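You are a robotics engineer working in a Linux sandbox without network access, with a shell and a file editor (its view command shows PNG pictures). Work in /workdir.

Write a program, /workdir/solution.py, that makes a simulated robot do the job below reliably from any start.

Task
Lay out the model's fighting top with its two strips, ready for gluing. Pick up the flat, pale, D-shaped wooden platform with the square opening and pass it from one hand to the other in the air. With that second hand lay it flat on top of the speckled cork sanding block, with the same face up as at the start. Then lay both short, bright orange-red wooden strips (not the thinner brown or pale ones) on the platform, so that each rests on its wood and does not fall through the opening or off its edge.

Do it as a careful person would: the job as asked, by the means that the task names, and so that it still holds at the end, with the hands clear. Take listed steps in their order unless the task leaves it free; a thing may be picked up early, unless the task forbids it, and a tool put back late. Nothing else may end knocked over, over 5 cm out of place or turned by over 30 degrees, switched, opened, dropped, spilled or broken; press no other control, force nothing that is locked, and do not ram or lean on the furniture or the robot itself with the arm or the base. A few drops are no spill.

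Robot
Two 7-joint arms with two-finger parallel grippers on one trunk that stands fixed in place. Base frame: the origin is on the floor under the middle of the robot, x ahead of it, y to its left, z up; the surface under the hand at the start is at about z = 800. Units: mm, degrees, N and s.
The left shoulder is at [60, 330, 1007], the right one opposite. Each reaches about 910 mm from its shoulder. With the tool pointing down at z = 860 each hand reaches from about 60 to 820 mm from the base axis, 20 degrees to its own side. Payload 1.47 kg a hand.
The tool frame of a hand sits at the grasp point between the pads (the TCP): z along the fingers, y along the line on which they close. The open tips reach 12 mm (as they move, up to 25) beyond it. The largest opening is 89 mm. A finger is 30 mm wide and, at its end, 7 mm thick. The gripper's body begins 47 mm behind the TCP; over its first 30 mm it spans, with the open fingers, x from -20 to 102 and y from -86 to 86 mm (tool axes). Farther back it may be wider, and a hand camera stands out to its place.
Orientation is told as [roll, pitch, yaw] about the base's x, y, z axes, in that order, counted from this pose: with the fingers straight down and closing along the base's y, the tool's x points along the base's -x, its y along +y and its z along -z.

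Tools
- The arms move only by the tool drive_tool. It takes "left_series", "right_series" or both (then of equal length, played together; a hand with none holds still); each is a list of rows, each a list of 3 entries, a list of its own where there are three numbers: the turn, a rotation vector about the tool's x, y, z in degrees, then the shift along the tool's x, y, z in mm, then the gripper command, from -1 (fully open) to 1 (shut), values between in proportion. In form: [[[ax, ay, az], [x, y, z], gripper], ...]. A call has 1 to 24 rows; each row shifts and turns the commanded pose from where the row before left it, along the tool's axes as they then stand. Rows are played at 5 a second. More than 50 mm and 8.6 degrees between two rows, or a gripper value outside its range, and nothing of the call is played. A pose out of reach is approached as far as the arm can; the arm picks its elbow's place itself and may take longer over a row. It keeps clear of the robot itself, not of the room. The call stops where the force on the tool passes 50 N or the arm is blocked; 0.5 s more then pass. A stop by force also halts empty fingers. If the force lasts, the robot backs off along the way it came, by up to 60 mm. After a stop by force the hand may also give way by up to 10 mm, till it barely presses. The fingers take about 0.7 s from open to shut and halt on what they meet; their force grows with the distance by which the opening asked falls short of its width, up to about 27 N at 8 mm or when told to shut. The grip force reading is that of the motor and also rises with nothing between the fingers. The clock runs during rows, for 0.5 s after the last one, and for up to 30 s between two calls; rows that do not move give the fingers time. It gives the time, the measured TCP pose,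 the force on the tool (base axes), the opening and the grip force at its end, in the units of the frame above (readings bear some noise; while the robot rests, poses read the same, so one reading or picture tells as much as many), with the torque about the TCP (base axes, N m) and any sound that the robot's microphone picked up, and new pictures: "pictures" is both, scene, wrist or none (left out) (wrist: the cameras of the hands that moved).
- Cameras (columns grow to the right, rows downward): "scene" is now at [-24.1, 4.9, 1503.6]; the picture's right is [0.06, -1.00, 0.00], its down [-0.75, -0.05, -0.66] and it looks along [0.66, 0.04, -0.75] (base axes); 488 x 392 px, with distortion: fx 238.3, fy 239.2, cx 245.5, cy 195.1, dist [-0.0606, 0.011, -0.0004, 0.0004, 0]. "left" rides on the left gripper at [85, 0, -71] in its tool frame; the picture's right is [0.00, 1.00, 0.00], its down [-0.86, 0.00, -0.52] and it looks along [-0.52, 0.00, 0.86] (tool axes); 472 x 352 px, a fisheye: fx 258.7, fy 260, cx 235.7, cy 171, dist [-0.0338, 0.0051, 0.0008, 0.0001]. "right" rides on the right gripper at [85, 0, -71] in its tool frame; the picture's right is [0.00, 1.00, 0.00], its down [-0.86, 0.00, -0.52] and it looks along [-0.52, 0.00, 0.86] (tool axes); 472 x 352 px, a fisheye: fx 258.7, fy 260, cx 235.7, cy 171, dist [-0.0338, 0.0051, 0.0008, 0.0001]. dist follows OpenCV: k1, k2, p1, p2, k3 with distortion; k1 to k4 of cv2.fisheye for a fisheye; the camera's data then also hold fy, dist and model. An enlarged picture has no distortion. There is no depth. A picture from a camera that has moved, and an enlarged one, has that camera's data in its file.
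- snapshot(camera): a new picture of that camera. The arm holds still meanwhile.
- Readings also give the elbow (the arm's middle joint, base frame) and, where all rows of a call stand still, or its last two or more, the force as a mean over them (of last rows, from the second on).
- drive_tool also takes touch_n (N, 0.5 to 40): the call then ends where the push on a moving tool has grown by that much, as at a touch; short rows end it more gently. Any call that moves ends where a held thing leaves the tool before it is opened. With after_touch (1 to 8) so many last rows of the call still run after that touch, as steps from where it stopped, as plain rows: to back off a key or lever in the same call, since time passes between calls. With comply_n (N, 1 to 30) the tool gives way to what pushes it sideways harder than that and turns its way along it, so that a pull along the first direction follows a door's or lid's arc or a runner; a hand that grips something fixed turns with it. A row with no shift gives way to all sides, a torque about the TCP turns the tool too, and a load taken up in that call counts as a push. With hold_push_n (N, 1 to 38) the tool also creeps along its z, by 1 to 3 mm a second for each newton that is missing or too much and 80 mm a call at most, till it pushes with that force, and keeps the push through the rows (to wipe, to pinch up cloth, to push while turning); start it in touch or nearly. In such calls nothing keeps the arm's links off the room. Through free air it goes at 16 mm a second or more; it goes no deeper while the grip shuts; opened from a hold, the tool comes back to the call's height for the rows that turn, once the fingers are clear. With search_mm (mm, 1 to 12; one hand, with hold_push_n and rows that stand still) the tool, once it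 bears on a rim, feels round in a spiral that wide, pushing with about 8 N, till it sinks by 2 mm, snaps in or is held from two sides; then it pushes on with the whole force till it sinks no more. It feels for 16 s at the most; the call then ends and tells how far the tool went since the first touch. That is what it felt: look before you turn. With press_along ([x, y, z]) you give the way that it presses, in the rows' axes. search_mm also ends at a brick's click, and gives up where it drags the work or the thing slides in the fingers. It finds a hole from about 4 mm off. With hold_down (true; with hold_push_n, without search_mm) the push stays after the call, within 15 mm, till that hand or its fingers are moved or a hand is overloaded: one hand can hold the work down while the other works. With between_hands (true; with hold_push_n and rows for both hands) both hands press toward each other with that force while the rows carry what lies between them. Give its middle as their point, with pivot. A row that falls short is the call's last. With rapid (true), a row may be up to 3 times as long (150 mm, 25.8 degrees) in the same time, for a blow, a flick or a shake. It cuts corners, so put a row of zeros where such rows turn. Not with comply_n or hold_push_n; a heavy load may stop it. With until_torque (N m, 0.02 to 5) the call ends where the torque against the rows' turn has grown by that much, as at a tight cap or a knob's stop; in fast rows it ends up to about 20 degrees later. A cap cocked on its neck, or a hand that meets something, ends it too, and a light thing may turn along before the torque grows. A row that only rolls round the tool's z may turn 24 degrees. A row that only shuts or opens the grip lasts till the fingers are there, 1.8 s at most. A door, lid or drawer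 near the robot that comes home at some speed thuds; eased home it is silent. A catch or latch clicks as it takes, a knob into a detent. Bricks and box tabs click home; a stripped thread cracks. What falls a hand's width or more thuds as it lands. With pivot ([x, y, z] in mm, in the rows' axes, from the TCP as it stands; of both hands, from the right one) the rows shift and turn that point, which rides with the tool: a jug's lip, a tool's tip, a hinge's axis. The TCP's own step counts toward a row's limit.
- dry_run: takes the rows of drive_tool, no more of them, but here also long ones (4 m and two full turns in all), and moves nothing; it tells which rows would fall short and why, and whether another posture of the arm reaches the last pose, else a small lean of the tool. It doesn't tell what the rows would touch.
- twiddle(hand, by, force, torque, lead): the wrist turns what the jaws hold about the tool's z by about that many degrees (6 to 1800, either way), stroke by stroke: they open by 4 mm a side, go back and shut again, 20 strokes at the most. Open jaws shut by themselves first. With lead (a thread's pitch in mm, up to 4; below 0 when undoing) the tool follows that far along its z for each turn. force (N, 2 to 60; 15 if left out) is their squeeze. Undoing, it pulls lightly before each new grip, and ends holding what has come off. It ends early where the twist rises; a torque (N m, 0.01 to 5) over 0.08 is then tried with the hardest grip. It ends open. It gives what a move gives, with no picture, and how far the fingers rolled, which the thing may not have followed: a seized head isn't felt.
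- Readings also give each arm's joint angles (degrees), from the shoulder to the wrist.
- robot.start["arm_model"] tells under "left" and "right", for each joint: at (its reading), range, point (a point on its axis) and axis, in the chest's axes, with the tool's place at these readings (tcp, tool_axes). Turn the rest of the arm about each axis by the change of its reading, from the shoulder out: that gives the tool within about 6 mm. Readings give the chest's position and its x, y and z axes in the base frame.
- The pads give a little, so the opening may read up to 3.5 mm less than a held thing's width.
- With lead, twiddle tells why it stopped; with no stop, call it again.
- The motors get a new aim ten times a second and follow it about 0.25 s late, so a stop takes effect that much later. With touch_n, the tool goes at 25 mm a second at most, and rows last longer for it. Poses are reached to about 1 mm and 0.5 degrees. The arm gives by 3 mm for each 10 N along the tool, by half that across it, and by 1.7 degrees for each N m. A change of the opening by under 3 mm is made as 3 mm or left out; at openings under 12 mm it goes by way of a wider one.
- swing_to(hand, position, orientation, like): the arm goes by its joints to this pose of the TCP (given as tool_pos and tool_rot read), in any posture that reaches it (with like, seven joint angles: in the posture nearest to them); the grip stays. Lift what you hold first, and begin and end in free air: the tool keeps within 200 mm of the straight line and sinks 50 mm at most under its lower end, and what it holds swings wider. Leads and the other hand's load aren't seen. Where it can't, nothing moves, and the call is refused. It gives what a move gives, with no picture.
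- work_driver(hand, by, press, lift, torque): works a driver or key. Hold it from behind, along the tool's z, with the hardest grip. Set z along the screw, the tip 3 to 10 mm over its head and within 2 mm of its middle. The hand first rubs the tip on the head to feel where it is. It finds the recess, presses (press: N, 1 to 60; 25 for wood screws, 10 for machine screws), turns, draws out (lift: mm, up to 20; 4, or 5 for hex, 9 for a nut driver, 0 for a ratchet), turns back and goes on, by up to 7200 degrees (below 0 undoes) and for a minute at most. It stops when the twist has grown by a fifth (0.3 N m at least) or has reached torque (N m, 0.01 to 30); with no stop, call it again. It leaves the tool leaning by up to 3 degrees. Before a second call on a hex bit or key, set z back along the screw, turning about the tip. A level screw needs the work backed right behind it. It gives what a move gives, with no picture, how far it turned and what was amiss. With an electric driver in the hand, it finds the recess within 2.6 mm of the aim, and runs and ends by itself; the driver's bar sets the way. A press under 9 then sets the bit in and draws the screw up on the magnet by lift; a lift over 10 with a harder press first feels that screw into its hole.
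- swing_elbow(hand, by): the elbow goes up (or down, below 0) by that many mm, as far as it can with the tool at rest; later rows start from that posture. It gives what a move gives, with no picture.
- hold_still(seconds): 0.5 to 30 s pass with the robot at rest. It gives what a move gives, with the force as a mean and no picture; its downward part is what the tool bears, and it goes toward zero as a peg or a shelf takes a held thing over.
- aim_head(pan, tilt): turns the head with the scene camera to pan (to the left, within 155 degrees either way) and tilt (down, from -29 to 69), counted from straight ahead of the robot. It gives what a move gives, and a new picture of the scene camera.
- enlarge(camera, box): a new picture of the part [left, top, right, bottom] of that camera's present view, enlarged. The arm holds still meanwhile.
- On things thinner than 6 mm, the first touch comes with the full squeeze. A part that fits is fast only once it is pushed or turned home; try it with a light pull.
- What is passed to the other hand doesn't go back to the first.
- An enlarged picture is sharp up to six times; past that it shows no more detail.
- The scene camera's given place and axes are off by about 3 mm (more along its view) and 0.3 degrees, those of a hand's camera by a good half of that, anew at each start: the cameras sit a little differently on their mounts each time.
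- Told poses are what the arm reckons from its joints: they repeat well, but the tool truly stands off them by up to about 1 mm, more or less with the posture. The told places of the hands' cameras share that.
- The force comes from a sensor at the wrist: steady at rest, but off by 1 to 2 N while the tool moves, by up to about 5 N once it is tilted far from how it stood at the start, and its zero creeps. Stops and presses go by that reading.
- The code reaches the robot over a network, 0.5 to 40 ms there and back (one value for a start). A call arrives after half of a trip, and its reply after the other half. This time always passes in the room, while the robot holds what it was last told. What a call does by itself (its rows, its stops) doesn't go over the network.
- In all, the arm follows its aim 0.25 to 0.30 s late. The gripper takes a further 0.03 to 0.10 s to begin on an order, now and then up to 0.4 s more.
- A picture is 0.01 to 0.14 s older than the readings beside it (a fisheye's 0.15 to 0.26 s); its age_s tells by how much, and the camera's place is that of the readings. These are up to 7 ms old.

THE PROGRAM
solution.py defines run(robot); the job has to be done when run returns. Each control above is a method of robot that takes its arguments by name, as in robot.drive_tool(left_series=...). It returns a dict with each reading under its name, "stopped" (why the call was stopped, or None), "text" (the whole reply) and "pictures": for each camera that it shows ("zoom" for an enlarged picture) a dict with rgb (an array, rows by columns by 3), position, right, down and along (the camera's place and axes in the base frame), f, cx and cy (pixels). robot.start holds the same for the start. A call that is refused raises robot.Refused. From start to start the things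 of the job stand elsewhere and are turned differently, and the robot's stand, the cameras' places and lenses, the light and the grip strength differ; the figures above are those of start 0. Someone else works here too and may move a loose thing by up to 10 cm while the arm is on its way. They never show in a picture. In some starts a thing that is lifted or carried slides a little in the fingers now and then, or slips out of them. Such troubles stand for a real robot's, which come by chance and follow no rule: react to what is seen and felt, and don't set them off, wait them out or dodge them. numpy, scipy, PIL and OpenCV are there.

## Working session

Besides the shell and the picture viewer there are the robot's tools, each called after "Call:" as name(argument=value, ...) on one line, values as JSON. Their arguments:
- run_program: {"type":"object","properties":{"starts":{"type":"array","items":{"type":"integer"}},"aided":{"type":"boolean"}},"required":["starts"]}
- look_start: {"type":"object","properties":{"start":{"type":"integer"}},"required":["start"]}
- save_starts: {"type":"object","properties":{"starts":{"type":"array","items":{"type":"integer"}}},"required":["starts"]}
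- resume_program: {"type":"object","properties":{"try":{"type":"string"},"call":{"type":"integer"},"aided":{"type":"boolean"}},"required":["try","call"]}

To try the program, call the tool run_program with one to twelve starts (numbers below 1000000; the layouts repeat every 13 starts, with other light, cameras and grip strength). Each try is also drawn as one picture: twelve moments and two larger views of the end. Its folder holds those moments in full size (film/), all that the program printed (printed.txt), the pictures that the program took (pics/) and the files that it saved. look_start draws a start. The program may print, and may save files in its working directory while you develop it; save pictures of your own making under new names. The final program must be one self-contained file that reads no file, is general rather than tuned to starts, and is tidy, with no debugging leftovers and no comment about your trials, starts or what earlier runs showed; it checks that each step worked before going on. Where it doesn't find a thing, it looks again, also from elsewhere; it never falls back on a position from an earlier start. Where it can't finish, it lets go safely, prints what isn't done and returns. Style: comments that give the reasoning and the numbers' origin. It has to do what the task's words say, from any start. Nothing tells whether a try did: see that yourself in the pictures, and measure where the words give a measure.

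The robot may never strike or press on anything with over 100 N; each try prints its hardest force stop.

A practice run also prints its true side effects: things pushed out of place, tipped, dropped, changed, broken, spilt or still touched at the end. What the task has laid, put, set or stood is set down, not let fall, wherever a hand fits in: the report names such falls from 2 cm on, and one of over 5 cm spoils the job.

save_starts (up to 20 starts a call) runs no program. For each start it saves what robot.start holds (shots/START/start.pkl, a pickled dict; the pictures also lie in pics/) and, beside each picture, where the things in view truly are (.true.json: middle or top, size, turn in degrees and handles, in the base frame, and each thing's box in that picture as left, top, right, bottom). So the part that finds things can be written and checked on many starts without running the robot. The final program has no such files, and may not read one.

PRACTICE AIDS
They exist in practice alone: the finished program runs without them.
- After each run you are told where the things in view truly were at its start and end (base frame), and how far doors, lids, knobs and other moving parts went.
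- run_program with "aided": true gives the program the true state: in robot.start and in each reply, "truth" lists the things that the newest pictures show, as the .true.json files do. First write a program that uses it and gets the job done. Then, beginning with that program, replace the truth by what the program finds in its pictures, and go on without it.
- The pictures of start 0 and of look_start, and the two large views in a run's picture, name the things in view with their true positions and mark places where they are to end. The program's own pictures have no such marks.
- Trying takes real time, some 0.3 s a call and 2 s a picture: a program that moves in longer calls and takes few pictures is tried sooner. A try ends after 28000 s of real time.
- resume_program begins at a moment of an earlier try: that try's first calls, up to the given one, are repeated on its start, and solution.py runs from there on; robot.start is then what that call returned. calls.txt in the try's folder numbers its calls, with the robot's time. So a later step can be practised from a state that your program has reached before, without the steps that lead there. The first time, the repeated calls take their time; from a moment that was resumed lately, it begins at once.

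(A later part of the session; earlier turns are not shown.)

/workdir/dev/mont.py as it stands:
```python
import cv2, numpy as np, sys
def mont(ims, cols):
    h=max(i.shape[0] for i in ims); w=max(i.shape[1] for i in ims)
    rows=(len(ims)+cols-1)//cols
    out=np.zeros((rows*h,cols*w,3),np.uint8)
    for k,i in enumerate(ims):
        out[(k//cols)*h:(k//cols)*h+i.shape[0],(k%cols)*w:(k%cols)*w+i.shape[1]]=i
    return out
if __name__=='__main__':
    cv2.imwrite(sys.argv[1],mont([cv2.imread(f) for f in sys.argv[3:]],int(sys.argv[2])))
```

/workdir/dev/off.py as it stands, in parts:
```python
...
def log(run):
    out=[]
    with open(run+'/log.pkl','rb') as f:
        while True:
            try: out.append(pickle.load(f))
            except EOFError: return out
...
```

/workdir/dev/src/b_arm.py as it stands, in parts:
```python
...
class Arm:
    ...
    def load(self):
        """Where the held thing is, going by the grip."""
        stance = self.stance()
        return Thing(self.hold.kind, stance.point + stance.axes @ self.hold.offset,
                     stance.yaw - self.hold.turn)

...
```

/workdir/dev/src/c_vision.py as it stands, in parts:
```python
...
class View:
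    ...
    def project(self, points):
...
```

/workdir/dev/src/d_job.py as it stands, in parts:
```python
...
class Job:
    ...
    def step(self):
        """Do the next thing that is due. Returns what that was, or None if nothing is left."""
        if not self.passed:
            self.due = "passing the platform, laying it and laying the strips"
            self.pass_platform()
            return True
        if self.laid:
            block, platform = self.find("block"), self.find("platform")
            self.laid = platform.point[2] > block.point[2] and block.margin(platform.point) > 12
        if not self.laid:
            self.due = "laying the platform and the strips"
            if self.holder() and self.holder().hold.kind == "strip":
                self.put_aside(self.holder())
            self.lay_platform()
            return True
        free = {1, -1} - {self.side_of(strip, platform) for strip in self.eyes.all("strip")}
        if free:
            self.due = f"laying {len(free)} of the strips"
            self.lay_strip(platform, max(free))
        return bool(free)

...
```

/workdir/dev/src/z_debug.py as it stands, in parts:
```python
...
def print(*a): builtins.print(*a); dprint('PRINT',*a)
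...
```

Call:
run_program(starts=[9,12,22,25,35,38,0,1,2,11], aided=true)

```text
start 9: the program ran to its end; ended at 759 s after 384 calls; force stops 0; side effects: none; picture: runs/026_start9/film.png
truly, at the start (base frame, mm): fighting top middle [483.0, 621.0, 805.0], turned -41.0 degrees; sanding block middle [374.0, 303.0, 815.0], turned 90.0 degrees; notched trestletree middle [786.0, 495.0, 805.0], turned -158.0 degrees; notched trestletree middle [123.0, 467.0, 802.0], turned 171.0 degrees; marker cap middle [338.0, 730.0, 807.0], turned -159.0 degrees; steel rule middle [346.0, 729.0, 803.0], turned -164.0 degrees; glue tube cap middle [364.0, 677.0, 810.0], turned -96.0 degrees; pin vice middle [375.0, 645.0, 810.0], turned 23.0 degrees; glue tube middle [383.0, 675.0, 807.0], turned -96.0 degrees; flat marker middle [391.0, 750.0, 807.0], turned -159.0 degrees; lime strip middle [405.0, 734.0, 804.0], turned -164.0 degrees; pencil middle [229.0, 937.0, 804.0], turned -41.0 degrees; paper scrap middle [422.0, 703.0, 804.0], its own corners [[396.0, 693.0, 803.0], [432.0, 663.0, 803.0], [457.0, 723.0, 804.0], [421.0, 731.0, 806.0]], 100% lying open; narrow lime strip middle [430.0, 735.0, 804.0], turned -164.0 degrees; black bottle cap middle [434.0, 682.0, 807.0], turned -45.0 degrees; thread hank middle [431.0, 795.0, 804.0], turned -45.0 degrees
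truly, at the end (base frame, mm): fighting top middle [483.0, 621.0, 805.0], turned -41.0 degrees; sanding block middle [374.0, 303.0, 815.0], turned 90.0 degrees; notched trestletree middle [123.0, 467.0, 802.0], turned 171.0 degrees
truly, parts that move: drill switch turns from -12 (shut) to 12 (open) degrees: -12 at the start, -12 to -12 on the way, -12 at the end; drill chuck turns from 0 (shut) to 360 (open) degrees: 0 at the start, 0 to 0 on the way, 0 at the end; drill quill slides from 0 (shut) to 30 (open) mm: -0 at the start, -0 to -0 on the way, -0 at the end; drill feed lever turns from 0 (shut) to 60 (open) degrees: -0 at the start, -0 to -0 on the way, -0 at the end; serving bobbin slides from 0 (shut) to 130 (open) mm: 0 at the start, 0 to 0 on the way, 0 at the end; sanding disc turns from 0 (shut) to 360 (open) degrees: 0 at the start, 0 to 0 on the way, 0 at the end; sander switch turns from -12 (shut) to 12 (open) degrees: -12 at the start, -12 to -12 on the way, -12 at the end
[('ok', 0), ('ok', 0), ('ok', 1), ('ok', 0), ('ok', 1), ('ok', 2), ('ok', 0), ('ok', 0)]

start 12: the program ran to its end; ended at 682 s after 501 calls; force stops 0; side effects: none; picture: runs/026_start12/film.png
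truly, at the start (base frame, mm): fighting top middle [389.0, 573.0, 805.0], turned -135.0 degrees; sanding block middle [374.0, 408.0, 815.0], turned -120.0 degrees; notched trestletree middle [716.0, 500.0, 805.0], turned -105.0 degrees; notched trestletree middle [246.0, 368.0, 802.0], turned -34.0 degrees; walnut batten middle [462.0, 586.0, 804.0], turned -84.0 degrees; pin vice middle [339.0, 680.0, 810.0], turned 23.0 degrees; nail file middle [412.0, 694.0, 805.0], turned 33.0 degrees; empty zip bag middle [541.0, 585.0, 804.0], its own corners [[472.0, 622.0, 804.0], [530.0, 501.0, 804.0], [613.0, 540.0, 804.0], [556.0, 662.0, 804.0]], 100% lying open; glue tube middle [348.0, 710.0, 807.0], turned -96.0 degrees; glue tube cap middle [329.0, 712.0, 810.0], turned -96.0 degrees; black bottle cap middle [398.0, 717.0, 807.0], turned -45.0 degrees; paper scrap middle [386.0, 738.0, 804.0], its own corners [[360.0, 729.0, 803.0], [397.0, 698.0, 803.0], [421.0, 758.0, 804.0], [385.0, 767.0, 806.0]], 100% lying open; lime strip middle [370.0, 769.0, 804.0], turned -164.0 degrees; narrow lime strip middle [395.0, 770.0, 804.0], turned -164.0 degrees; marker cap middle [303.0, 765.0, 807.0], turned -159.0 degrees; steel rule middle [311.0, 765.0, 803.0], turned -164.0 degrees
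truly, at the end (base frame, mm): fighting top middle [389.0, 573.0, 805.0], turned -135.0 degrees; sanding block middle [374.0, 408.0, 815.0], turned -120.0 degrees; notched trestletree middle [716.0, 500.0, 805.0], turned -105.0 degrees; notched trestletree middle [246.0, 368.0, 802.0], turned -34.0 degrees
truly, parts that move: drill switch turns from -12 (shut) to 12 (open) degrees: -12 at the start, -12 to -12 on the way, -12 at the end; drill chuck turns from 0 (shut) to 360 (open) degrees: 0 at the start, 0 to 0 on the way, 0 at the end; drill quill slides from 0 (shut) to 30 (open) mm: -0 at the start, -0 to -0 on the way, -0 at the end; drill feed lever turns from 0 (shut) to 60 (open) degrees: -0 at the start, -0 to -0 on the way, -0 at the end; serving bobbin slides from 0 (shut) to 130 (open) mm: 0 at the start, 0 to 0 on the way, 0 at the end; sanding disc turns from 0 (shut) to 360 (open) degrees: 0 at the start, 0 to 0 on the way, 0 at the end; serving lay shaft turns from 0 (shut) to 360 (open) degrees: -0 at the start, -0 to -0 on the way, -0 at the end
[('ok', 0), ('ok', 0), ('ok', 0), ('ok', 0), ('ok', 0), ('FA', 10), ('ok', 0), ('ok', 0)]

start 22: the program ran to its end; ended at 691 s after 503 calls; force stops 0; side effects: none; picture: runs/026_start22/film.png
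truly, at the start (base frame, mm): fighting top middle [483.0, 621.0, 805.0], turned -41.0 degrees; sanding block middle [374.0, 303.0, 815.0], turned 90.0 degrees; notched trestletree middle [786.0, 495.0, 805.0], turned -158.0 degrees; notched trestletree middle [123.0, 467.0, 802.0], turned 171.0 degrees; pin vice middle [375.0, 645.0, 810.0], turned 23.0 degrees; walnut batten middle [497.0, 551.0, 804.0], turned -84.0 degrees; glue tube cap middle [364.0, 677.0, 810.0], turned -96.0 degrees; glue tube middle [383.0, 675.0, 807.0], turned -96.0 degrees; nail file middle [447.0, 658.0, 805.0], turned 33.0 degrees; black bottle cap middle [434.0, 682.0, 807.0], turned -45.0 degrees; paper scrap middle [422.0, 703.0, 804.0], its own corners [[396.0, 693.0, 803.0], [432.0, 663.0, 803.0], [457.0, 723.0, 804.0], [421.0, 731.0, 806.0]], 100% lying open; empty zip bag middle [577.0, 549.0, 804.0], its own corners [[508.0, 587.0, 804.0], [565.0, 465.0, 804.0], [649.0, 505.0, 804.0], [591.0, 627.0, 804.0]], 100% lying open; marker cap middle [338.0, 730.0, 807.0], turned -159.0 degrees; steel rule middle [346.0, 729.0, 803.0], turned -164.0 degrees; lime strip middle [405.0, 734.0, 804.0], turned -164.0 degrees; narrow lime strip middle [430.0, 735.0, 804.0], turned -164.0 degrees
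truly, at the end (base frame, mm): fighting top middle [483.0, 621.0, 805.0], turned -41.0 degrees; sanding block middle [373.0, 370.0, 815.0], turned 90.0 degrees; notched trestletree middle [786.0, 495.0, 805.0], turned -158.0 degrees; notched trestletree middle [123.0, 467.0, 802.0], turned 171.0 degrees
truly, parts that move: drill switch turns from -12 (shut) to 12 (open) degrees: -12 at the start, -12 to -12 on the way, -12 at the end; serving bobbin slides from 0 (shut) to 130 (open) mm: 0 at the start, 0 to 0 on the way, 0 at the end; drill chuck turns from 0 (shut) to 360 (open) degrees: 0 at the start, 0 to 0 on the way, 0 at the end; drill quill slides from 0 (shut) to 30 (open) mm: -0 at the start, -0 to -0 on the way, -0 at the end; drill feed lever turns from 0 (shut) to 60 (open) degrees: -0 at the start, -0 to -0 on the way, -0 at the end; serving lay shaft turns from 0 (shut) to 360 (open) degrees: -0 at the start, -0 to -0 on the way, -0 at the end
[('ok', 0), ('FA', 10), ('ok', 0), ('ok', 0), ('FA', 10), ('ok', 0), ('ok', 0), ('ok', 4)]

start 25: the program ran to its end; ended at 853 s after 565 calls; force stops 0; side effects: none; picture: runs/026_start25/film.png
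truly, at the start (base frame, mm): fighting top middle [389.0, 573.0, 805.0], turned -135.0 degrees; sanding block middle [374.0, 408.0, 815.0], turned -120.0 degrees; notched trestletree middle [716.0, 500.0, 805.0], turned -105.0 degrees; notched trestletree middle [246.0, 368.0, 802.0], turned -34.0 degrees; walnut batten middle [462.0, 586.0, 804.0], turned -84.0 degrees; empty zip bag middle [541.0, 585.0, 804.0], its own corners [[472.0, 622.0, 804.0], [530.0, 501.0, 804.0], [613.0, 540.0, 804.0], [556.0, 662.0, 804.0]], 100% lying open; pin vice middle [339.0, 680.0, 810.0], turned 23.0 degrees; nail file middle [412.0, 694.0, 805.0], turned 33.0 degrees; black bottle cap middle [398.0, 717.0, 807.0], turned -45.0 degrees; glue tube middle [348.0, 710.0, 807.0], turned -96.0 degrees; glue tube cap middle [329.0, 712.0, 810.0], turned -96.0 degrees; paper scrap middle [386.0, 738.0, 804.0], its own corners [[360.0, 729.0, 803.0], [397.0, 698.0, 803.0], [421.0, 758.0, 804.0], [385.0, 767.0, 806.0]], 100% lying open; cutting mat middle [555.0, 697.0, 801.0], turned -45.0 degrees; crosstree middle [521.0, 746.0, 804.0], turned -5.0 degrees; narrow lime strip middle [395.0, 770.0, 804.0], turned -164.0 degrees; lime strip middle [370.0, 769.0, 804.0], turned -164.0 degrees
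truly, at the end (base frame, mm): fighting top middle [389.0, 573.0, 805.0], turned -135.0 degrees; sanding block middle [374.0, 408.0, 815.0], turned -120.0 degrees; notched trestletree middle [716.0, 500.0, 805.0], turned -105.0 degrees; notched trestletree middle [246.0, 368.0, 802.0], turned -34.0 degrees
truly, parts that move: drill switch turns from -12 (shut) to 12 (open) degrees: -12 at the start, -12 to -12 on the way, -12 at the end; drill chuck turns from 0 (shut) to 360 (open) degrees: 0 at the start, 0 to 0 on the way, 0 at the end; drill quill slides from 0 (shut) to 30 (open) mm: -0 at the start, -0 to -0 on the way, -0 at the end; serving bobbin slides from 0 (shut) to 130 (open) mm: 0 at the start, 0 to 0 on the way, 0 at the end; drill feed lever turns from 0 (shut) to 60 (open) degrees: -0 at the start, -0 to -0 on the way, -0 at the end; serving lay shaft turns from 0 (shut) to 360 (open) degrees: -0 at the start, -0 to -0 on the way, -0 at the end
[('ok', 1), ('ok', 0), ('ok', 1), ('ok', 1), ('ok', 0), ('FA', 11), ('FA', 9), ('ok', 0)]

start 35: the program ran to its end; ended at 949 s after 557 calls; force stops 0; side effects: none; picture: runs/026_start35/film.png
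truly, at the start (base frame, mm): fighting top middle [483.0, 621.0, 805.0], turned -41.0 degrees; sanding block middle [374.0, 303.0, 815.0], turned 90.0 degrees; notched trestletree middle [786.0, 495.0, 805.0], turned -158.0 degrees; notched trestletree middle [123.0, 467.0, 802.0], turned 171.0 degrees; pin vice middle [375.0, 645.0, 810.0], turned 23.0 degrees; walnut batten middle [497.0, 551.0, 804.0], turned -84.0 degrees; glue tube cap middle [364.0, 677.0, 810.0], turned -96.0 degrees; glue tube middle [383.0, 675.0, 807.0], turned -96.0 degrees; nail file middle [447.0, 658.0, 805.0], turned 33.0 degrees; black bottle cap middle [434.0, 682.0, 807.0], turned -45.0 degrees; paper scrap middle [422.0, 703.0, 804.0], its own corners [[396.0, 693.0, 803.0], [432.0, 663.0, 803.0], [457.0, 723.0, 804.0], [421.0, 731.0, 806.0]], 100% lying open; marker cap middle [338.0, 730.0, 807.0], turned -159.0 degrees; steel rule middle [346.0, 729.0, 803.0], turned -164.0 degrees; lime strip middle [405.0, 734.0, 804.0], turned -164.0 degrees; empty zip bag middle [577.0, 549.0, 804.0], its own corners [[508.0, 587.0, 804.0], [565.0, 465.0, 804.0], [649.0, 505.0, 804.0], [591.0, 627.0, 804.0]], 100% lying open; narrow lime strip middle [430.0, 735.0, 804.0], turned -164.0 degrees
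truly, at the end (base frame, mm): fighting top middle [483.0, 621.0, 805.0], turned -41.0 degrees; sanding block middle [374.0, 303.0, 815.0], turned 90.0 degrees; notched trestletree middle [123.0, 467.0, 802.0], turned 171.0 degrees; pencil middle [229.0, 937.0, 804.0], turned -41.0 degrees
truly, parts that move: drill switch turns from -12 (shut) to 12 (open) degrees: -12 at the start, -12 to -12 on the way, -12 at the end; drill chuck turns from 0 (shut) to 360 (open) degrees: 0 at the start, 0 to 0 on the way, 0 at the end; drill quill slides from 0 (shut) to 30 (open) mm: -0 at the start, -0 to -0 on the way, -0 at the end; serving bobbin slides from 0 (shut) to 130 (open) mm: 0 at the start, 0 to 0 on the way, 0 at the end; drill feed lever turns from 0 (shut) to 60 (open) degrees: -0 at the start, -0 to -0 on the way, -0 at the end; serving lay shaft turns from 0 (shut) to 360 (open) degrees: -0 at the start, -0 to -0 on the way, -0 at the end
[('ok', 1), ('FA', 9), ('ok', 0), ('ok', 0), ('FA', 9), ('ok', 0), ('ok', 0), ('ok', 2)]

start 38: the program ran to its end; ended at 896 s after 558 calls; force stops 0; side effects: none; picture: runs/026_start38/film.png
truly, at the start (base frame, mm): fighting top middle [389.0, 573.0, 805.0], turned -135.0 degrees; sanding block middle [374.0, 408.0, 815.0], turned -120.0 degrees; notched trestletree middle [716.0, 500.0, 805.0], turned -105.0 degrees; notched trestletree middle [246.0, 368.0, 802.0], turned -34.0 degrees; walnut batten middle [462.0, 586.0, 804.0], turned -84.0 degrees; empty zip bag middle [541.0, 585.0, 804.0], its own corners [[473.0, 622.0, 804.0], [530.0, 500.0, 804.0], [614.0, 540.0, 804.0], [556.0, 662.0, 804.0]], 100% lying open; nail file middle [412.0, 693.0, 805.0], turned 33.0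 degrees; pin vice middle [340.0, 680.0, 810.0], turned 23.0 degrees; black bottle cap middle [399.0, 717.0, 807.0], turned -45.0 degrees; glue tube middle [348.0, 710.0, 807.0], turned -96.0 degrees; glue tube cap middle [329.0, 712.0, 810.0], turned -96.0 degrees; cutting mat middle [555.0, 697.0, 801.0], turned -45.0 degrees; paper scrap middle [387.0, 738.0, 804.0], its own corners [[361.0, 729.0, 803.0], [397.0, 698.0, 803.0], [422.0, 758.0, 804.0], [386.0, 766.0, 806.0]], 100% lying open; crosstree middle [521.0, 746.0, 804.0], turned -5.0 degrees; narrow lime strip middle [395.0, 770.0, 804.0], turned -164.0 degrees; lime strip middle [370.0, 769.0, 804.0], turned -164.0 degrees
truly, at the end (base frame, mm): fighting top middle [389.0, 573.0, 805.0], turned -135.0 degrees; sanding block middle [374.0, 408.0, 815.0], turned -120.0 degrees; notched trestletree middle [716.0, 500.0, 805.0], turned -105.0 degrees; notched trestletree middle [246.0, 368.0, 802.0], turned -34.0 degrees; marker cap middle [303.0, 765.0, 807.0], turned -159.0 degrees; steel rule middle [311.0, 764.0, 803.0], turned -164.0 degrees; pencil middle [194.0, 972.0, 804.0], turned -41.0 degrees; glue tube cap middle [329.0, 712.0, 810.0], turned -96.0 degrees; pin vice middle [340.0, 680.0, 810.0], turned 23.0 degrees; glue tube middle [348.0, 710.0, 807.0], turned -96.0 degrees
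truly, parts that move: drill switch turns from -12 (shut) to 12 (open) degrees: -12 at the start, -12 to -12 on the way, -12 at the end; drill chuck turns from 0 (shut) to 360 (open) degrees: 0 at the start, 0 to 0 on the way, 0 at the end; drill quill slides from 0 (shut) to 30 (open) mm: -0 at the start, -0 to -0 on the way, -0 at the end; drill feed lever turns from 0 (shut) to 60 (open) degrees: -0 at the start, -0 to -0 on the way, -0 at the end; serving bobbin slides from 0 (shut) to 130 (open) mm: 0 at the start, 0 to 0 on the way, 0 at the end; serving lay shaft turns from 0 (shut) to 360 (open) degrees: -0 at the start, -0 to -0 on the way, -0 at the end
[('ok', 0), ('ok', 0), ('ok', 0), ('ok', 8), ('ok', 0), ('ok', 0), ('ok', 1), ('ok', 0)]

start 0: the program ran to its end; ended at 846 s after 408 calls; force stops 0; side effects: none; picture: runs/026_start0/film.png
truly, at the start (base frame, mm): fighting top middle [822.0, 140.0, 805.0], turned 86.0 degrees; sanding block middle [507.0, 55.0, 815.0], turned 39.0 degrees; notched trestletree middle [732.0, -151.0, 805.0], turned -131.0 degrees; notched trestletree middle [413.0, 328.0, 802.0], turned 162.0 degrees; pin vice middle [721.0, 241.0, 810.0], turned -22.0 degrees
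truly, at the end (base frame, mm): fighting top middle [822.0, 140.0, 805.0], turned 86.0 degrees; sanding block middle [507.0, 55.0, 815.0], turned 39.0 degrees; notched trestletree middle [781.0, -139.0, 805.0], turned -130.0 degrees; notched trestletree middle [413.0, 328.0, 802.0], turned 162.0 degrees
truly, parts that move: drill switch turns from -12 (shut) to 12 (open) degrees: -12 at the start, -12 to -12 on the way, -12 at the end; drill quill slides from 0 (shut) to 30 (open) mm: -0 at the start, -0 to -0 on the way, -0 at the end; drill chuck turns from 0 (shut) to 360 (open) degrees: 0 at the start, 0 to 0 on the way, 0 at the end; drill feed lever turns from 0 (shut) to 60 (open) degrees: -0 at the start, -0 to -0 on the way, -0 at the end; serving bobbin slides from 0 (shut) to 130 (open) mm: 0 at the start, 0 to 0 on the way, 0 at the end; serving lay shaft turns from 0 (shut) to 360 (open) degrees: -0 at the start, -0 to -0 on the way, -0 at the end
[('ok', 0), ('ok', 0), ('FA', 9), ('ok', 0), ('ok', 0), ('ok', 0), ('FA', 9), ('FA', 9)]

start 1: the program ran to its end; ended at 817 s after 414 calls; force stops 0; side effects: none; picture: runs/026_start1/film.png
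truly, at the start (base frame, mm): fighting top middle [731.0, 97.0, 805.0], turned -86.0 degrees; sanding block middle [432.0, 45.0, 815.0], turned 147.0 degrees; notched trestletree middle [782.0, -160.0, 805.0], turned 97.0 degrees; notched trestletree middle [550.0, -52.0, 802.0], turned -150.0 degrees; pin vice middle [671.0, 191.0, 810.0], turned -22.0 degrees; glue tube middle [698.0, 206.0, 807.0], turned -141.0 degrees; walnut batten middle [691.0, 37.0, 804.0], turned -129.0 degrees; marker cap middle [705.0, 276.0, 807.0], turned 156.0 degrees; nail file middle [732.0, 149.0, 805.0], turned -12.0 degrees; steel rule middle [711.0, 270.0, 803.0], turned 151.0 degrees; black bottle cap middle [739.0, 175.0, 807.0], turned -90.0 degrees; paper scrap middle [745.0, 198.0, 804.0], its own corners [[720.0, 210.0, 803.0], [724.0, 163.0, 803.0], [784.0, 188.0, 804.0], [765.0, 219.0, 806.0]], 100% lying open; empty zip bag middle [746.0, -20.0, 804.0], its own corners [[724.0, 56.0, 804.0], [679.0, -71.0, 804.0], [766.0, -102.0, 804.0], [811.0, 24.0, 804.0]], 100% lying open; lime strip middle [756.0, 232.0, 804.0], turned 151.0 degrees; flat marker middle [757.0, 253.0, 807.0], turned 156.0 degrees; narrow lime strip middle [774.0, 215.0, 804.0], turned 151.0 degrees
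truly, at the end (base frame, mm): fighting top middle [731.0, 97.0, 805.0], turned -86.0 degrees; sanding block middle [432.0, 45.0, 815.0], turned 147.0 degrees; notched trestletree middle [782.0, -160.0, 805.0], turned 97.0 degrees; notched trestletree middle [550.0, -52.0, 802.0], turned -150.0 degrees
truly, parts that move: sanding disc turns from 0 (shut) to 360 (open) degrees: 0 at the start, 0 to 0 on the way, 0 at the end; vice knob turns from 0 (shut) to 2160 (open) degrees: 0 at the start, 0 to 0 on the way, 0 at the end; vice jaw slides from 0 (shut) to 18 (open) mm: 0 at the start, 0 to 0 on the way, 0 at the end; sander switch turns from -12 (shut) to 12 (open) degrees: -12 at the start, -12 to -12 on the way, -12 at the end; drill switch turns from -12 (shut) to 12 (open) degrees: -12 at the start, -12 to -12 on the way, -12 at the end; drill chuck turns from 0 (shut) to 360 (open) degrees: 0 at the start, 0 to 0 on the way, 0 at the end; drill quill slides from 0 (shut) to 30 (open) mm: -0 at the start, -0 to -0 on the way, -0 at the end; serving bobbin slides from 0 (shut) to 130 (open) mm: 0 at the start, 0 to 0 on the way, 0 at the end
[('ok', 0), ('ok', 0), ('FA', 9), ('ok', 0), ('ok', 0), ('ok', 0), ('ok', 0), ('ok', 0)]

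start 2: the program ran to its end; ended at 846 s after 405 calls; force stops 0; side effects: none; picture: runs/026_start2/film.png
truly, at the start (base frame, mm): fighting top middle [831.0, 97.0, 805.0], turned -86.0 degrees; sanding block middle [570.0, -103.0, 815.0], turned -10.0 degrees; notched trestletree middle [745.0, -197.0, 805.0], turned -6.0 degrees; notched trestletree middle [491.0, 46.0, 802.0], turned -115.0 degrees; pin vice middle [771.0, 191.0, 810.0], turned -22.0 degrees; glue tube middle [798.0, 206.0, 807.0], turned -141.0 degrees
truly, at the end (base frame, mm): fighting top middle [831.0, 97.0, 805.0], turned -86.0 degrees; sanding block middle [570.0, -103.0, 815.0], turned -10.0 degrees; notched trestletree middle [745.0, -197.0, 805.0], turned -6.0 degrees; notched trestletree middle [491.0, 46.0, 802.0], turned -115.0 degrees
truly, parts that move: drill switch turns from -12 (shut) to 12 (open) degrees: -12 at the start, -12 to -12 on the way, -12 at the end; drill chuck turns from 0 (shut) to 360 (open) degrees: 0 at the start, 0 to 0 on the way, 0 at the end; drill quill slides from 0 (shut) to 30 (open) mm: -0 at the start, -0 to -0 on the way, -0 at the end; drill feed lever turns from 0 (shut) to 60 (open) degrees: -0 at the start, -0 to -0 on the way, -0 at the end
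[('ok', 0), ('ok', 0), ('ok', 0), ('ok', 0), ('ok', 0), ('FA', 9), ('FA', 9), ('ok', 0)]

start 11: the program ran to its end; ended at 813 s after 415 calls; force stops 10, the hardest at 264 N; side effects: drill switch was changed; picture: runs/026_start11/film.png
truly, at the start (base frame, mm): fighting top middle [731.0, 147.0, 805.0], turned -86.0 degrees; sanding block middle [453.0, 105.0, 815.0], turned -26.0 degrees; notched trestletree middle [743.0, -107.0, 805.0], turned -173.0 degrees; notched trestletree middle [442.0, 9.0, 802.0], turned -49.0 degrees; pin vice middle [671.0, 241.0, 810.0], turned -22.0 degrees; cotton rag middle [690.0, -348.0, 801.0], its own corners [[614.0, -294.0, 801.0], [615.0, -296.0, 803.0], [765.0, -298.0, 802.0], [764.0, -297.0, 801.0]], 52% lying open; glue tube cap middle [686.0, 271.0, 810.0], turned -141.0 degrees; walnut batten middle [691.0, 87.0, 804.0], turned -129.0 degrees; glue tube middle [698.0, 256.0, 807.0], turned -141.0 degrees; empty zip bag middle [746.0, 30.0, 804.0], its own corners [[724.0, 106.0, 804.0], [679.0, -21.0, 804.0], [766.0, -52.0, 804.0], [811.0, 74.0, 804.0]], 100% lying open; marker cap middle [705.0, 326.0, 807.0], turned 156.0 degrees; steel rule middle [711.0, 320.0, 803.0], turned 151.0 degrees
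truly, at the end (base frame, mm): fighting top middle [731.0, 147.0, 805.0], turned -86.0 degrees; sanding block middle [458.0, 190.0, 815.0], turned -24.0 degrees; notched trestletree middle [743.0, -107.0, 805.0], turned -173.0 degrees; notched trestletree middle [442.0, 9.0, 802.0], turned -49.0 degrees
truly, parts that move: drill switch turns from -12 (shut) to 12 (open) degrees: -12 at the start, -12 to 12 on the way, -12 at the end; drill chuck turns from 0 (shut) to 360 (open) degrees: 0 at the start, 0 to 112007 on the way, 112007 at the end; drill quill slides from 0 (shut) to 30 (open) mm: -0 at the start, -0 to -0 on the way, -0 at the end; drill feed lever turns from 0 (shut) to 60 (open) degrees: -0 at the start, -0 to -0 on the way, 0 at the end; serving bobbin slides from 0 (shut) to 130 (open) mm: 0 at the start, 0 to 0 on the way, 0 at the end; serving lay shaft turns from 0 (shut) to 360 (open) degrees: -0 at the start, -0 to -0 on the way, -0 at the end; vice knob turns from 0 (shut) to 2160 (open) degrees: 0 at the start, 0 to 0 on the way, 0 at the end; sanding disc turns from 0 (shut) to 360 (open) degrees: 0 at the start, 0 to 0 on the way, 0 at the end
[('ok', 0), ('ok', 1), ('ok', 0), ('FA', 9), ('ok', 0), ('ok', 0), ('ok', 0), ('ok', 0)]
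```

```bash
cd /workdir; grep RESULT runs/026_*/debug.txt | grep -v '} 0 ' | sed 's/runs.026_start//; s/.debug.txt:RESULT//; s/passing the platform, laying it and laying the strips/PASS/; s/laying the platform and the strips/LAY/; s/ of the strips//' | cut -c1-260; grep -n 'limit' runs/026_start11/debug.txt | cut -c1-200 | head -5
```

```text
0 2 FAIL laying 1 p(767,26,305) b(535,99,7) s(639,190,158) s(768,-137,124) {} 9 192s 100 {"the left hand didn't arrive (out of reach)."}
0 6 FAIL laying 1 p(877,125,274) b(588,-9,332) s(610,330,320) s(959,-253,99) {'put_aside': 1} 9 84s 318 {'no hand finds a way.'}
0 7 FAIL laying 1 p(907,121,274) b(514,96,347) s(637,391,59) s(908,-96,63) {'put_aside': 1} 9 92s 363 {'no hand finds a way.'}
1 2 FAIL laying 1 p(811,6,263) b(618,-99,358) s(574,212,154) s(913,-266,133) {'put_aside': 1} 9 98s 106 {'no hand finds a way.'}
11 1 ok p(731,114,274) b(447,-137,33) s(459,152,130) s(817,-217,124) {} 1 84s 49 {"the right hand didn't arrive (out of reach)."}
11 3 FAIL laying 1 p(776,86,296) b(614,-28,106) s(545,392,56) s(904,-209,230) {} 9 145s 147 {"the right hand didn't arrive (stopped in row 2", "the right hand didn't arrive (out of reach).", "the right hand didn't arrive (stopped in row 3"}
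12 5 FAIL LAY p(586,448,131) b(233,441,267) s(460,250,50) s(501,660,298) {} 10 44s 264 {'no hand finds a way.', "the right hand didn't arrive (out of reach)."}
2 5 FAIL laying 1 p(771,2,64) b(463,105,139) s(542,233,263) s(923,-164,241) {} 9 70s 235 {'no hand finds a way.'}
2 6 FAIL laying 1 p(723,110,35) b(568,92,77) s(496,307,24) s(810,-110,128) {} 9 183s 271 {"the left hand didn't arrive (out of reach)."}
22 1 FAIL LAY p(627,477,131) b(329,536,234) s(507,298,61) s(558,708,25) {'put_aside': 1} 10 46s 50 {"the right hand didn't arrive (out of reach).", 'no hand finds a way.'}
22 4 FAIL LAY p(477,628,319) b(235,437,182) s(195,554,116) s(630,414,348) {} 10 68s 174 {"the right hand didn't arrive (out of reach).", 'no hand finds a way.'}
22 7 ok p(601,396,220) b(188,398,355) s(479,81,340) s(472,720,199) {'put_aside': 1} 4 105s 423 {"the right hand didn't arrive (out of reach).", 'no hand finds a way.'}
25 0 ok p(538,519,258) b(253,373,118) s(540,59,355) s(520,706,41) {} 1 85s 3 {"the right hand didn't arrive (out of reach)."}
25 2 ok p(414,620,319) b(324,369,57) s(165,397,330) s(770,460,115) {} 1 89s 98 {"the left hand didn't arrive (out of reach)."}
25 3 ok p(469,635,319) b(359,410,137) s(91,638,130) s(634,402,173) {} 1 97s 176 {"the right hand didn't arrive (out of reach)."}
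25 5 FAIL laying 1 p(483,622,319) b(262,394,160) s(326,271,42) s(646,475,306) {'put_aside': 5} 11 157s 294 {'no hand finds a way.'}
25 6 FAIL LAY p(441,593,319) b(281,400,252) s(26,495,287) s(659,510,241) {} 9 122s 422 {"the right hand didn't arrive (out of reach)."}
35 0 ok p(428,558,351) b(302,335,270) s(243,503,77) s(732,454,351) {} 1 95s 3 {"the right hand didn't arrive (out of reach)."}
35 1 FAIL PASS p(616,418,131) b(283,321,153) s(476,203,168) s(475,713,96) {'put_aside': 4} 9 243s 65 {"the right hand didn't arrive (out of reach)."}
35 4 FAIL LAY p(394,563,94) b(359,439,196) s(287,294,164) s(767,474,144) {'put_aside': 4} 9 120s 286 {'no hand finds a way.', "the left hand didn't arrive (out of reach)."}
35 7 ok p(461,463,235) b(377,310,196) s(150,595,162) s(609,317,228) {'put_aside': 1} 2 105s 485 {'no hand finds a way.'}
38 3 ok p(455,652,319) b(302,274,5) s(202,399,35) s(618,450,255) {'rake': 4} 8 264s 172 {"the right hand didn't arrive (out of reach)."}
38 6 ok p(428,606,319) b(351,195,130) s(295,424,252) s(608,368,94) {} 1 82s 465 {"the right hand didn't arrive (out of reach)."}
9 2 ok p(525,530,63) b(440,205,132) s(232,524,292) s(716,434,259) {} 1 87s 96 {"the left hand didn't arrive (out of reach)."}
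9 4 ok p(548,398,76) b(303,305,251) s(605,135,108) s(423,581,49) {} 1 90s 190 {"the left hand didn't arrive (out of reach)."}
9 5 ok p(434,608,126) b(456,304,48) s(186,458,115) s(582,416,231) {} 2 90s 236 {"the right hand didn't arrive (out of reach).", "the left hand didn't arrive (out of reach)."}
281:183 t358 r 23 p [ 874.3 -234.3  903.5] r [   1.   58. -134.] q [  0  57   0  59  70  39 -94] ez 1122 w 44.4 F [-0.7  0.3 -2.1] stopped in row 21 (right hand): the force on the tool passed its limi
282:PRINT Trying again: the right hand didn't arrive (stopped in row 21 (right hand): the force on the tool passed its limit at 167 N (the readings are from after the stop); the commanded pose is now 
289:187 t368 r 23 p [ 873.8 -230.4  902.2] r [  -0.   58. -134.] q [  0  57   0  59  70  40 -94] ez 1120 w 44.4 F [ 0.9 -0.1 -0.4] stopped in row 21 (right hand): the force on the tool passed its limi
290:PRINT Trying again: the right hand didn't arrive (stopped in row 21 (right hand): the force on the tool passed its limit at 244 N (the readings are from after the stop); the commanded pose is now 
297:191 t378 r 23 p [ 873.3 -234.2  899.5] r [   0.   58. -134.] q [  0  57   0  59  70  39 -94] ez 1121 w 44.4 F [ 0.5 -0.2 -0.1] stopped in row 21 (right hand): the force on the tool passed its limi
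```

```bash
cd /workdir; cat > dev/gj.sh <<'EOF'
#!/bin/sh
# gj.sh RUN JOB BEFORE AFTER : lines round the first trouble of a ghost job
awk "/^GHOST $2 /,/^RESULT $2 /" $1/debug.txt | grep -v -E '>> (approach|size_up|lower|back_off)' | sed 's/np.float64//g; s/array//g; s/ w 44.* F \[[^]]*\]//; s/would fall short: //; s/  */ /g' | grep -B$3 -A$4 -m${5:-1} PRINT | cut -c1-190
EOF
chmod +x dev/gj.sh; for a in "0 2" "2 6" "11 1" "22 4" "25 6" "35 1" "38 3"; do set -- $a; echo "== $a"; dev/gj.sh runs/026_start$1 $2 5 0; done
```

```text
== 0 2
>> reach_for ('strip', ([ 768. , -137.2, 804.5]), 123.7) 
134 t264 l 5 p [488.5 104.7 990.3] r [ 0. 10. -173.] q [ 2 -4 27 120 -4 55 38] ez 1302 
135 t266 SWING left p [ 174.1 713.3 1089.8] q [-61 -31 -8 132 -6 59 5] ez 1283 None
137 t273 l 24 p [668.5 9.9 927.4] r [ 0. 54. 145.] q [-149 -31 163 106 -63 -23 57] ez 1232 
138 t274 l 7 p [733.7 -89. 904. ] r [ 0. 58. 130.] q [-151 -73 145 29 -96 -42 115] ez 1047 
PRINT Trying again: the left hand didn't arrive (out of reach).
== 2 6
>> reach_for ('strip', ([ 809.6, -110. , 804.5]), 128.0) 
304 t612 l 5 p [533.8 105.5 989.8] r [-0. 10. 77.] q [-44 26 77 103 -17 68 -65] ez 1265 
305 t614 SWING left p [ 223.9 694.7 1090.1] q [-78 -31 10 132 7 59 -6] ez 1283 None
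307 t620 l 24 p [727.5 -2. 917.4] r [ -0. 55. 142.] q [-157 -45 169 77 -96 -23 90] ez 1178 
308 t622 l 6 p [761.8 -47.8 907.4] r [ 0. 58. 136.] q [-152 -72 139 31 -91 -42 117] ez 1055 
PRINT Trying again: the left hand didn't arrive (out of reach).
== 11 1
87 t175 r 22 p [ 814.9 -215.4 881. ] r [ 0. 33. 124.] q [ 11 71 26 27 -58 79 84] ez 1055 
<< approach ('right', ('carry', 180, 33))
88 t176 r 3 p [ 815.4 -215.4 873.7] r [ 0. 33. 124.] q [ 11 72 26 28 -58 78 85] ez 1052 
>> take right ('carry', 180, 33) ('strip', ([ 817. , -217.2, 804.5]), 123.6)
89 t177 r 4 p [ 813.1 -216.2 919. ] r [ -0. 33. 124.] q [ 13 71 24 20 -55 82 80] ez 1052 
PRINT Trying again: the right hand didn't arrive (out of reach).
== 22 4
183 DRY left hand row 9, 10, 11, 12, 13 (row 9: the arm would meet the robot's body; short by 9.0 mm and 2.0 degrees; no clear posture reaches the last pose fro
184 DRY left hand row 10, 11, 12 (row 10: joint 2 at its end (1 is at the shoulder); short by 10.0 mm and 2.0 degrees; no clear posture reaches the last pose fr
185 DRY left hand row 18, 19, 20 (row 18: the arm would meet the robot's body; short by 16.0 mm and 0.0 degrees; no clear posture reaches the last pose from her
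186 DRY left hand row 15, 16, 17 (row 15: joint 2, 4 at its end (1 is at the shoulder); short by 20.0 mm and 0.0 degrees; no clear posture reaches the last pose
187 DRY left hand row 19, 20 (row 19: the arm would meet the robot's body; short by 53.0 mm and 4.0 degrees; no clear posture reaches the last pose from here; i
PRINT Trying again: no hand finds a way.
== 25 6
446 t676 r 9 p [270.5 367.7 884.7] r [ 0. 60. -108.] q [ 92 41 -20 86 157 6 -144] ez 1196 
<< approach ('right', (([281.2, 400.2, 833. ]), 251.96590121844778))
>> set_down right [281.2 400.2 833. ] 251.96590121844778 
447 t677 r 3 p [271.1 368. 874.3] r [ 0. 60. -108.] q [ 92 42 -21 86 158 7 -144] ez 1191 
448 t679 r 4 p [271.2 368.3 922.1] r [ -0. 60. -108.] q [121 51 -57 94 128 19 -90] ez 1165 
PRINT Trying again: the right hand didn't arrive (out of reach).
== 35 1
77 t131 l 9 p [480.3 317.2 895. ] r [ 0. 58. 106.] q [ 74 -44 -94 140 19 42 -108] ez 1213 
<< approach ('left', (([488.6, 287.5, 875. ]), -255))
79 t136 r 24 p [509.5 212.4 922. ] r [ -0. 60. -75.] q [ 175 -57 -118 91 18 30 -88] ez 1144 
80 t138 r 3 p [502.2 237.6 907.6] r [ -0. 60. -75.] q [ 175 -67 -111 89 -2 27 -75] ez 1101 
81 t139 r 3 p [496.1 262.4 890. ] r [ 0. 60. -75.] q [175 -92 -93 82 -50 36 -49] ez 994 
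PRINT Trying again: the right hand didn't arrive (out of reach).
== 38 3
>> reach_for ('strip', ([270.5, 300.7, 804.5]), 394.8) 
290 t394 r 5 p [235.5 267.9 989.9] r [ 0. 30. -55.] q [ 17 29 59 99 0 47 -55] ez 1249 
291 t397 SWING right p [ 352.9 -602.3 1090. ] q [-55 -31 9 132 7 59 -5] ez 1283 None
293 t402 r 24 p [283.5 224.9 915. ] r [ -0. 11. -152.] q [-53 -50 103 97 48 64 12] ez 1184 
294 t405 r 5 p [275.1 283.4 899.2] r [ -0. 10. -147.] q [-94 -33 162 85 3 53 37] ez 1223 
PRINT Trying again: the right hand didn't arrive (out of reach).
```

```bash
cd /workdir; python3 - <<'EOF'
import json,glob
seen={}
for s in (1,14,27,40,3,16):
    dx=50 if s%13==1 else 0
    for f in glob.glob(f'shots/{s}/pics/*.true.json'):
        d=json.load(open(f)); d=d if isinstance(d,list) else d.get('things',d)
        for t in d:
            if 'centre' in t and 'size' in t and t['centre'][2]+t['size'][2]/2>850: seen.setdefault(t['name'],([int(t['centre'][0]+dx),int(t['centre'][1])],[int(x) for x in t['size']],int(t['centre'][2]+t['size'][2]/2),int(t.get('yaw',0))))
for k,v in sorted(seen.items(),key=lambda kv:kv[1][0][1]): print(k,v)
EOF
```

```text
(no output)
```

```bash
cd /workdir; python3 - <<'EOF'
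import json,glob
seen={}
for s in (1,14,27,40):
    for f in glob.glob(f'shots/{s}/pics/*.true.json'):
        d=json.load(open(f)); d=d if isinstance(d,list) else d.get('things',d)
        for t in d: seen.setdefault(t['name'],t)
print([k for k in seen])
for k,t in seen.items():
    if any(w in k for w in('drill','vice','lamp','sander')): print(k,{a:b for a,b in t.items() if a not in('name','box')})
EOF
PYTHONPATH=dev:$PYTHONPATH python3 - <<'EOF'
from off import *
e=[x for x in log('runs/019_start1') if x['args'].get('camera')=='scene'][0]
v=View(e['pic']); cv2.imwrite('/tmp/s.png',cv2.resize(v.rgb[:260,60:488,::-1],None,fx=2.6,fy=2.6,interpolation=cv2.INTER_CUBIC).clip(0,255).astype(np.uint8))
im=cv2.imread('/tmp/s.png')
for x in range(400,1101,100):
    for y in range(-600,601,100):
        c=(v.project(np.array([x,y,800.]))-[60,0])*2.6; c=tuple(int(a) for a in c); cv2.circle(im,c,2,(0,0,255),-1)
        if y%200==0 and x%200==100: cv2.putText(im,f'{x},{y}',c,0,0.4,(255,0,0),1)
cv2.imwrite('/tmp/s.png',im)
EOF
```

```text
['fighting top', 'sanding block', 'notched trestletree', 'pin vice', 'glue tube', 'walnut batten', 'marker cap', 'nail file', 'steel rule', 'black bottle cap', 'paper scrap', 'empty zip bag', 'lime strip', 'flat marker', 'narrow lime strip', 'cotton rag', 'glue tube cap']
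pin vice {'centre': [671.0, 191.0, 810.0], 'size': [81.0, 14.0, 14.0], 'yaw': -22.0, 'tilt': 9, 'foot_top_z': [802.0, 817.0]}
```

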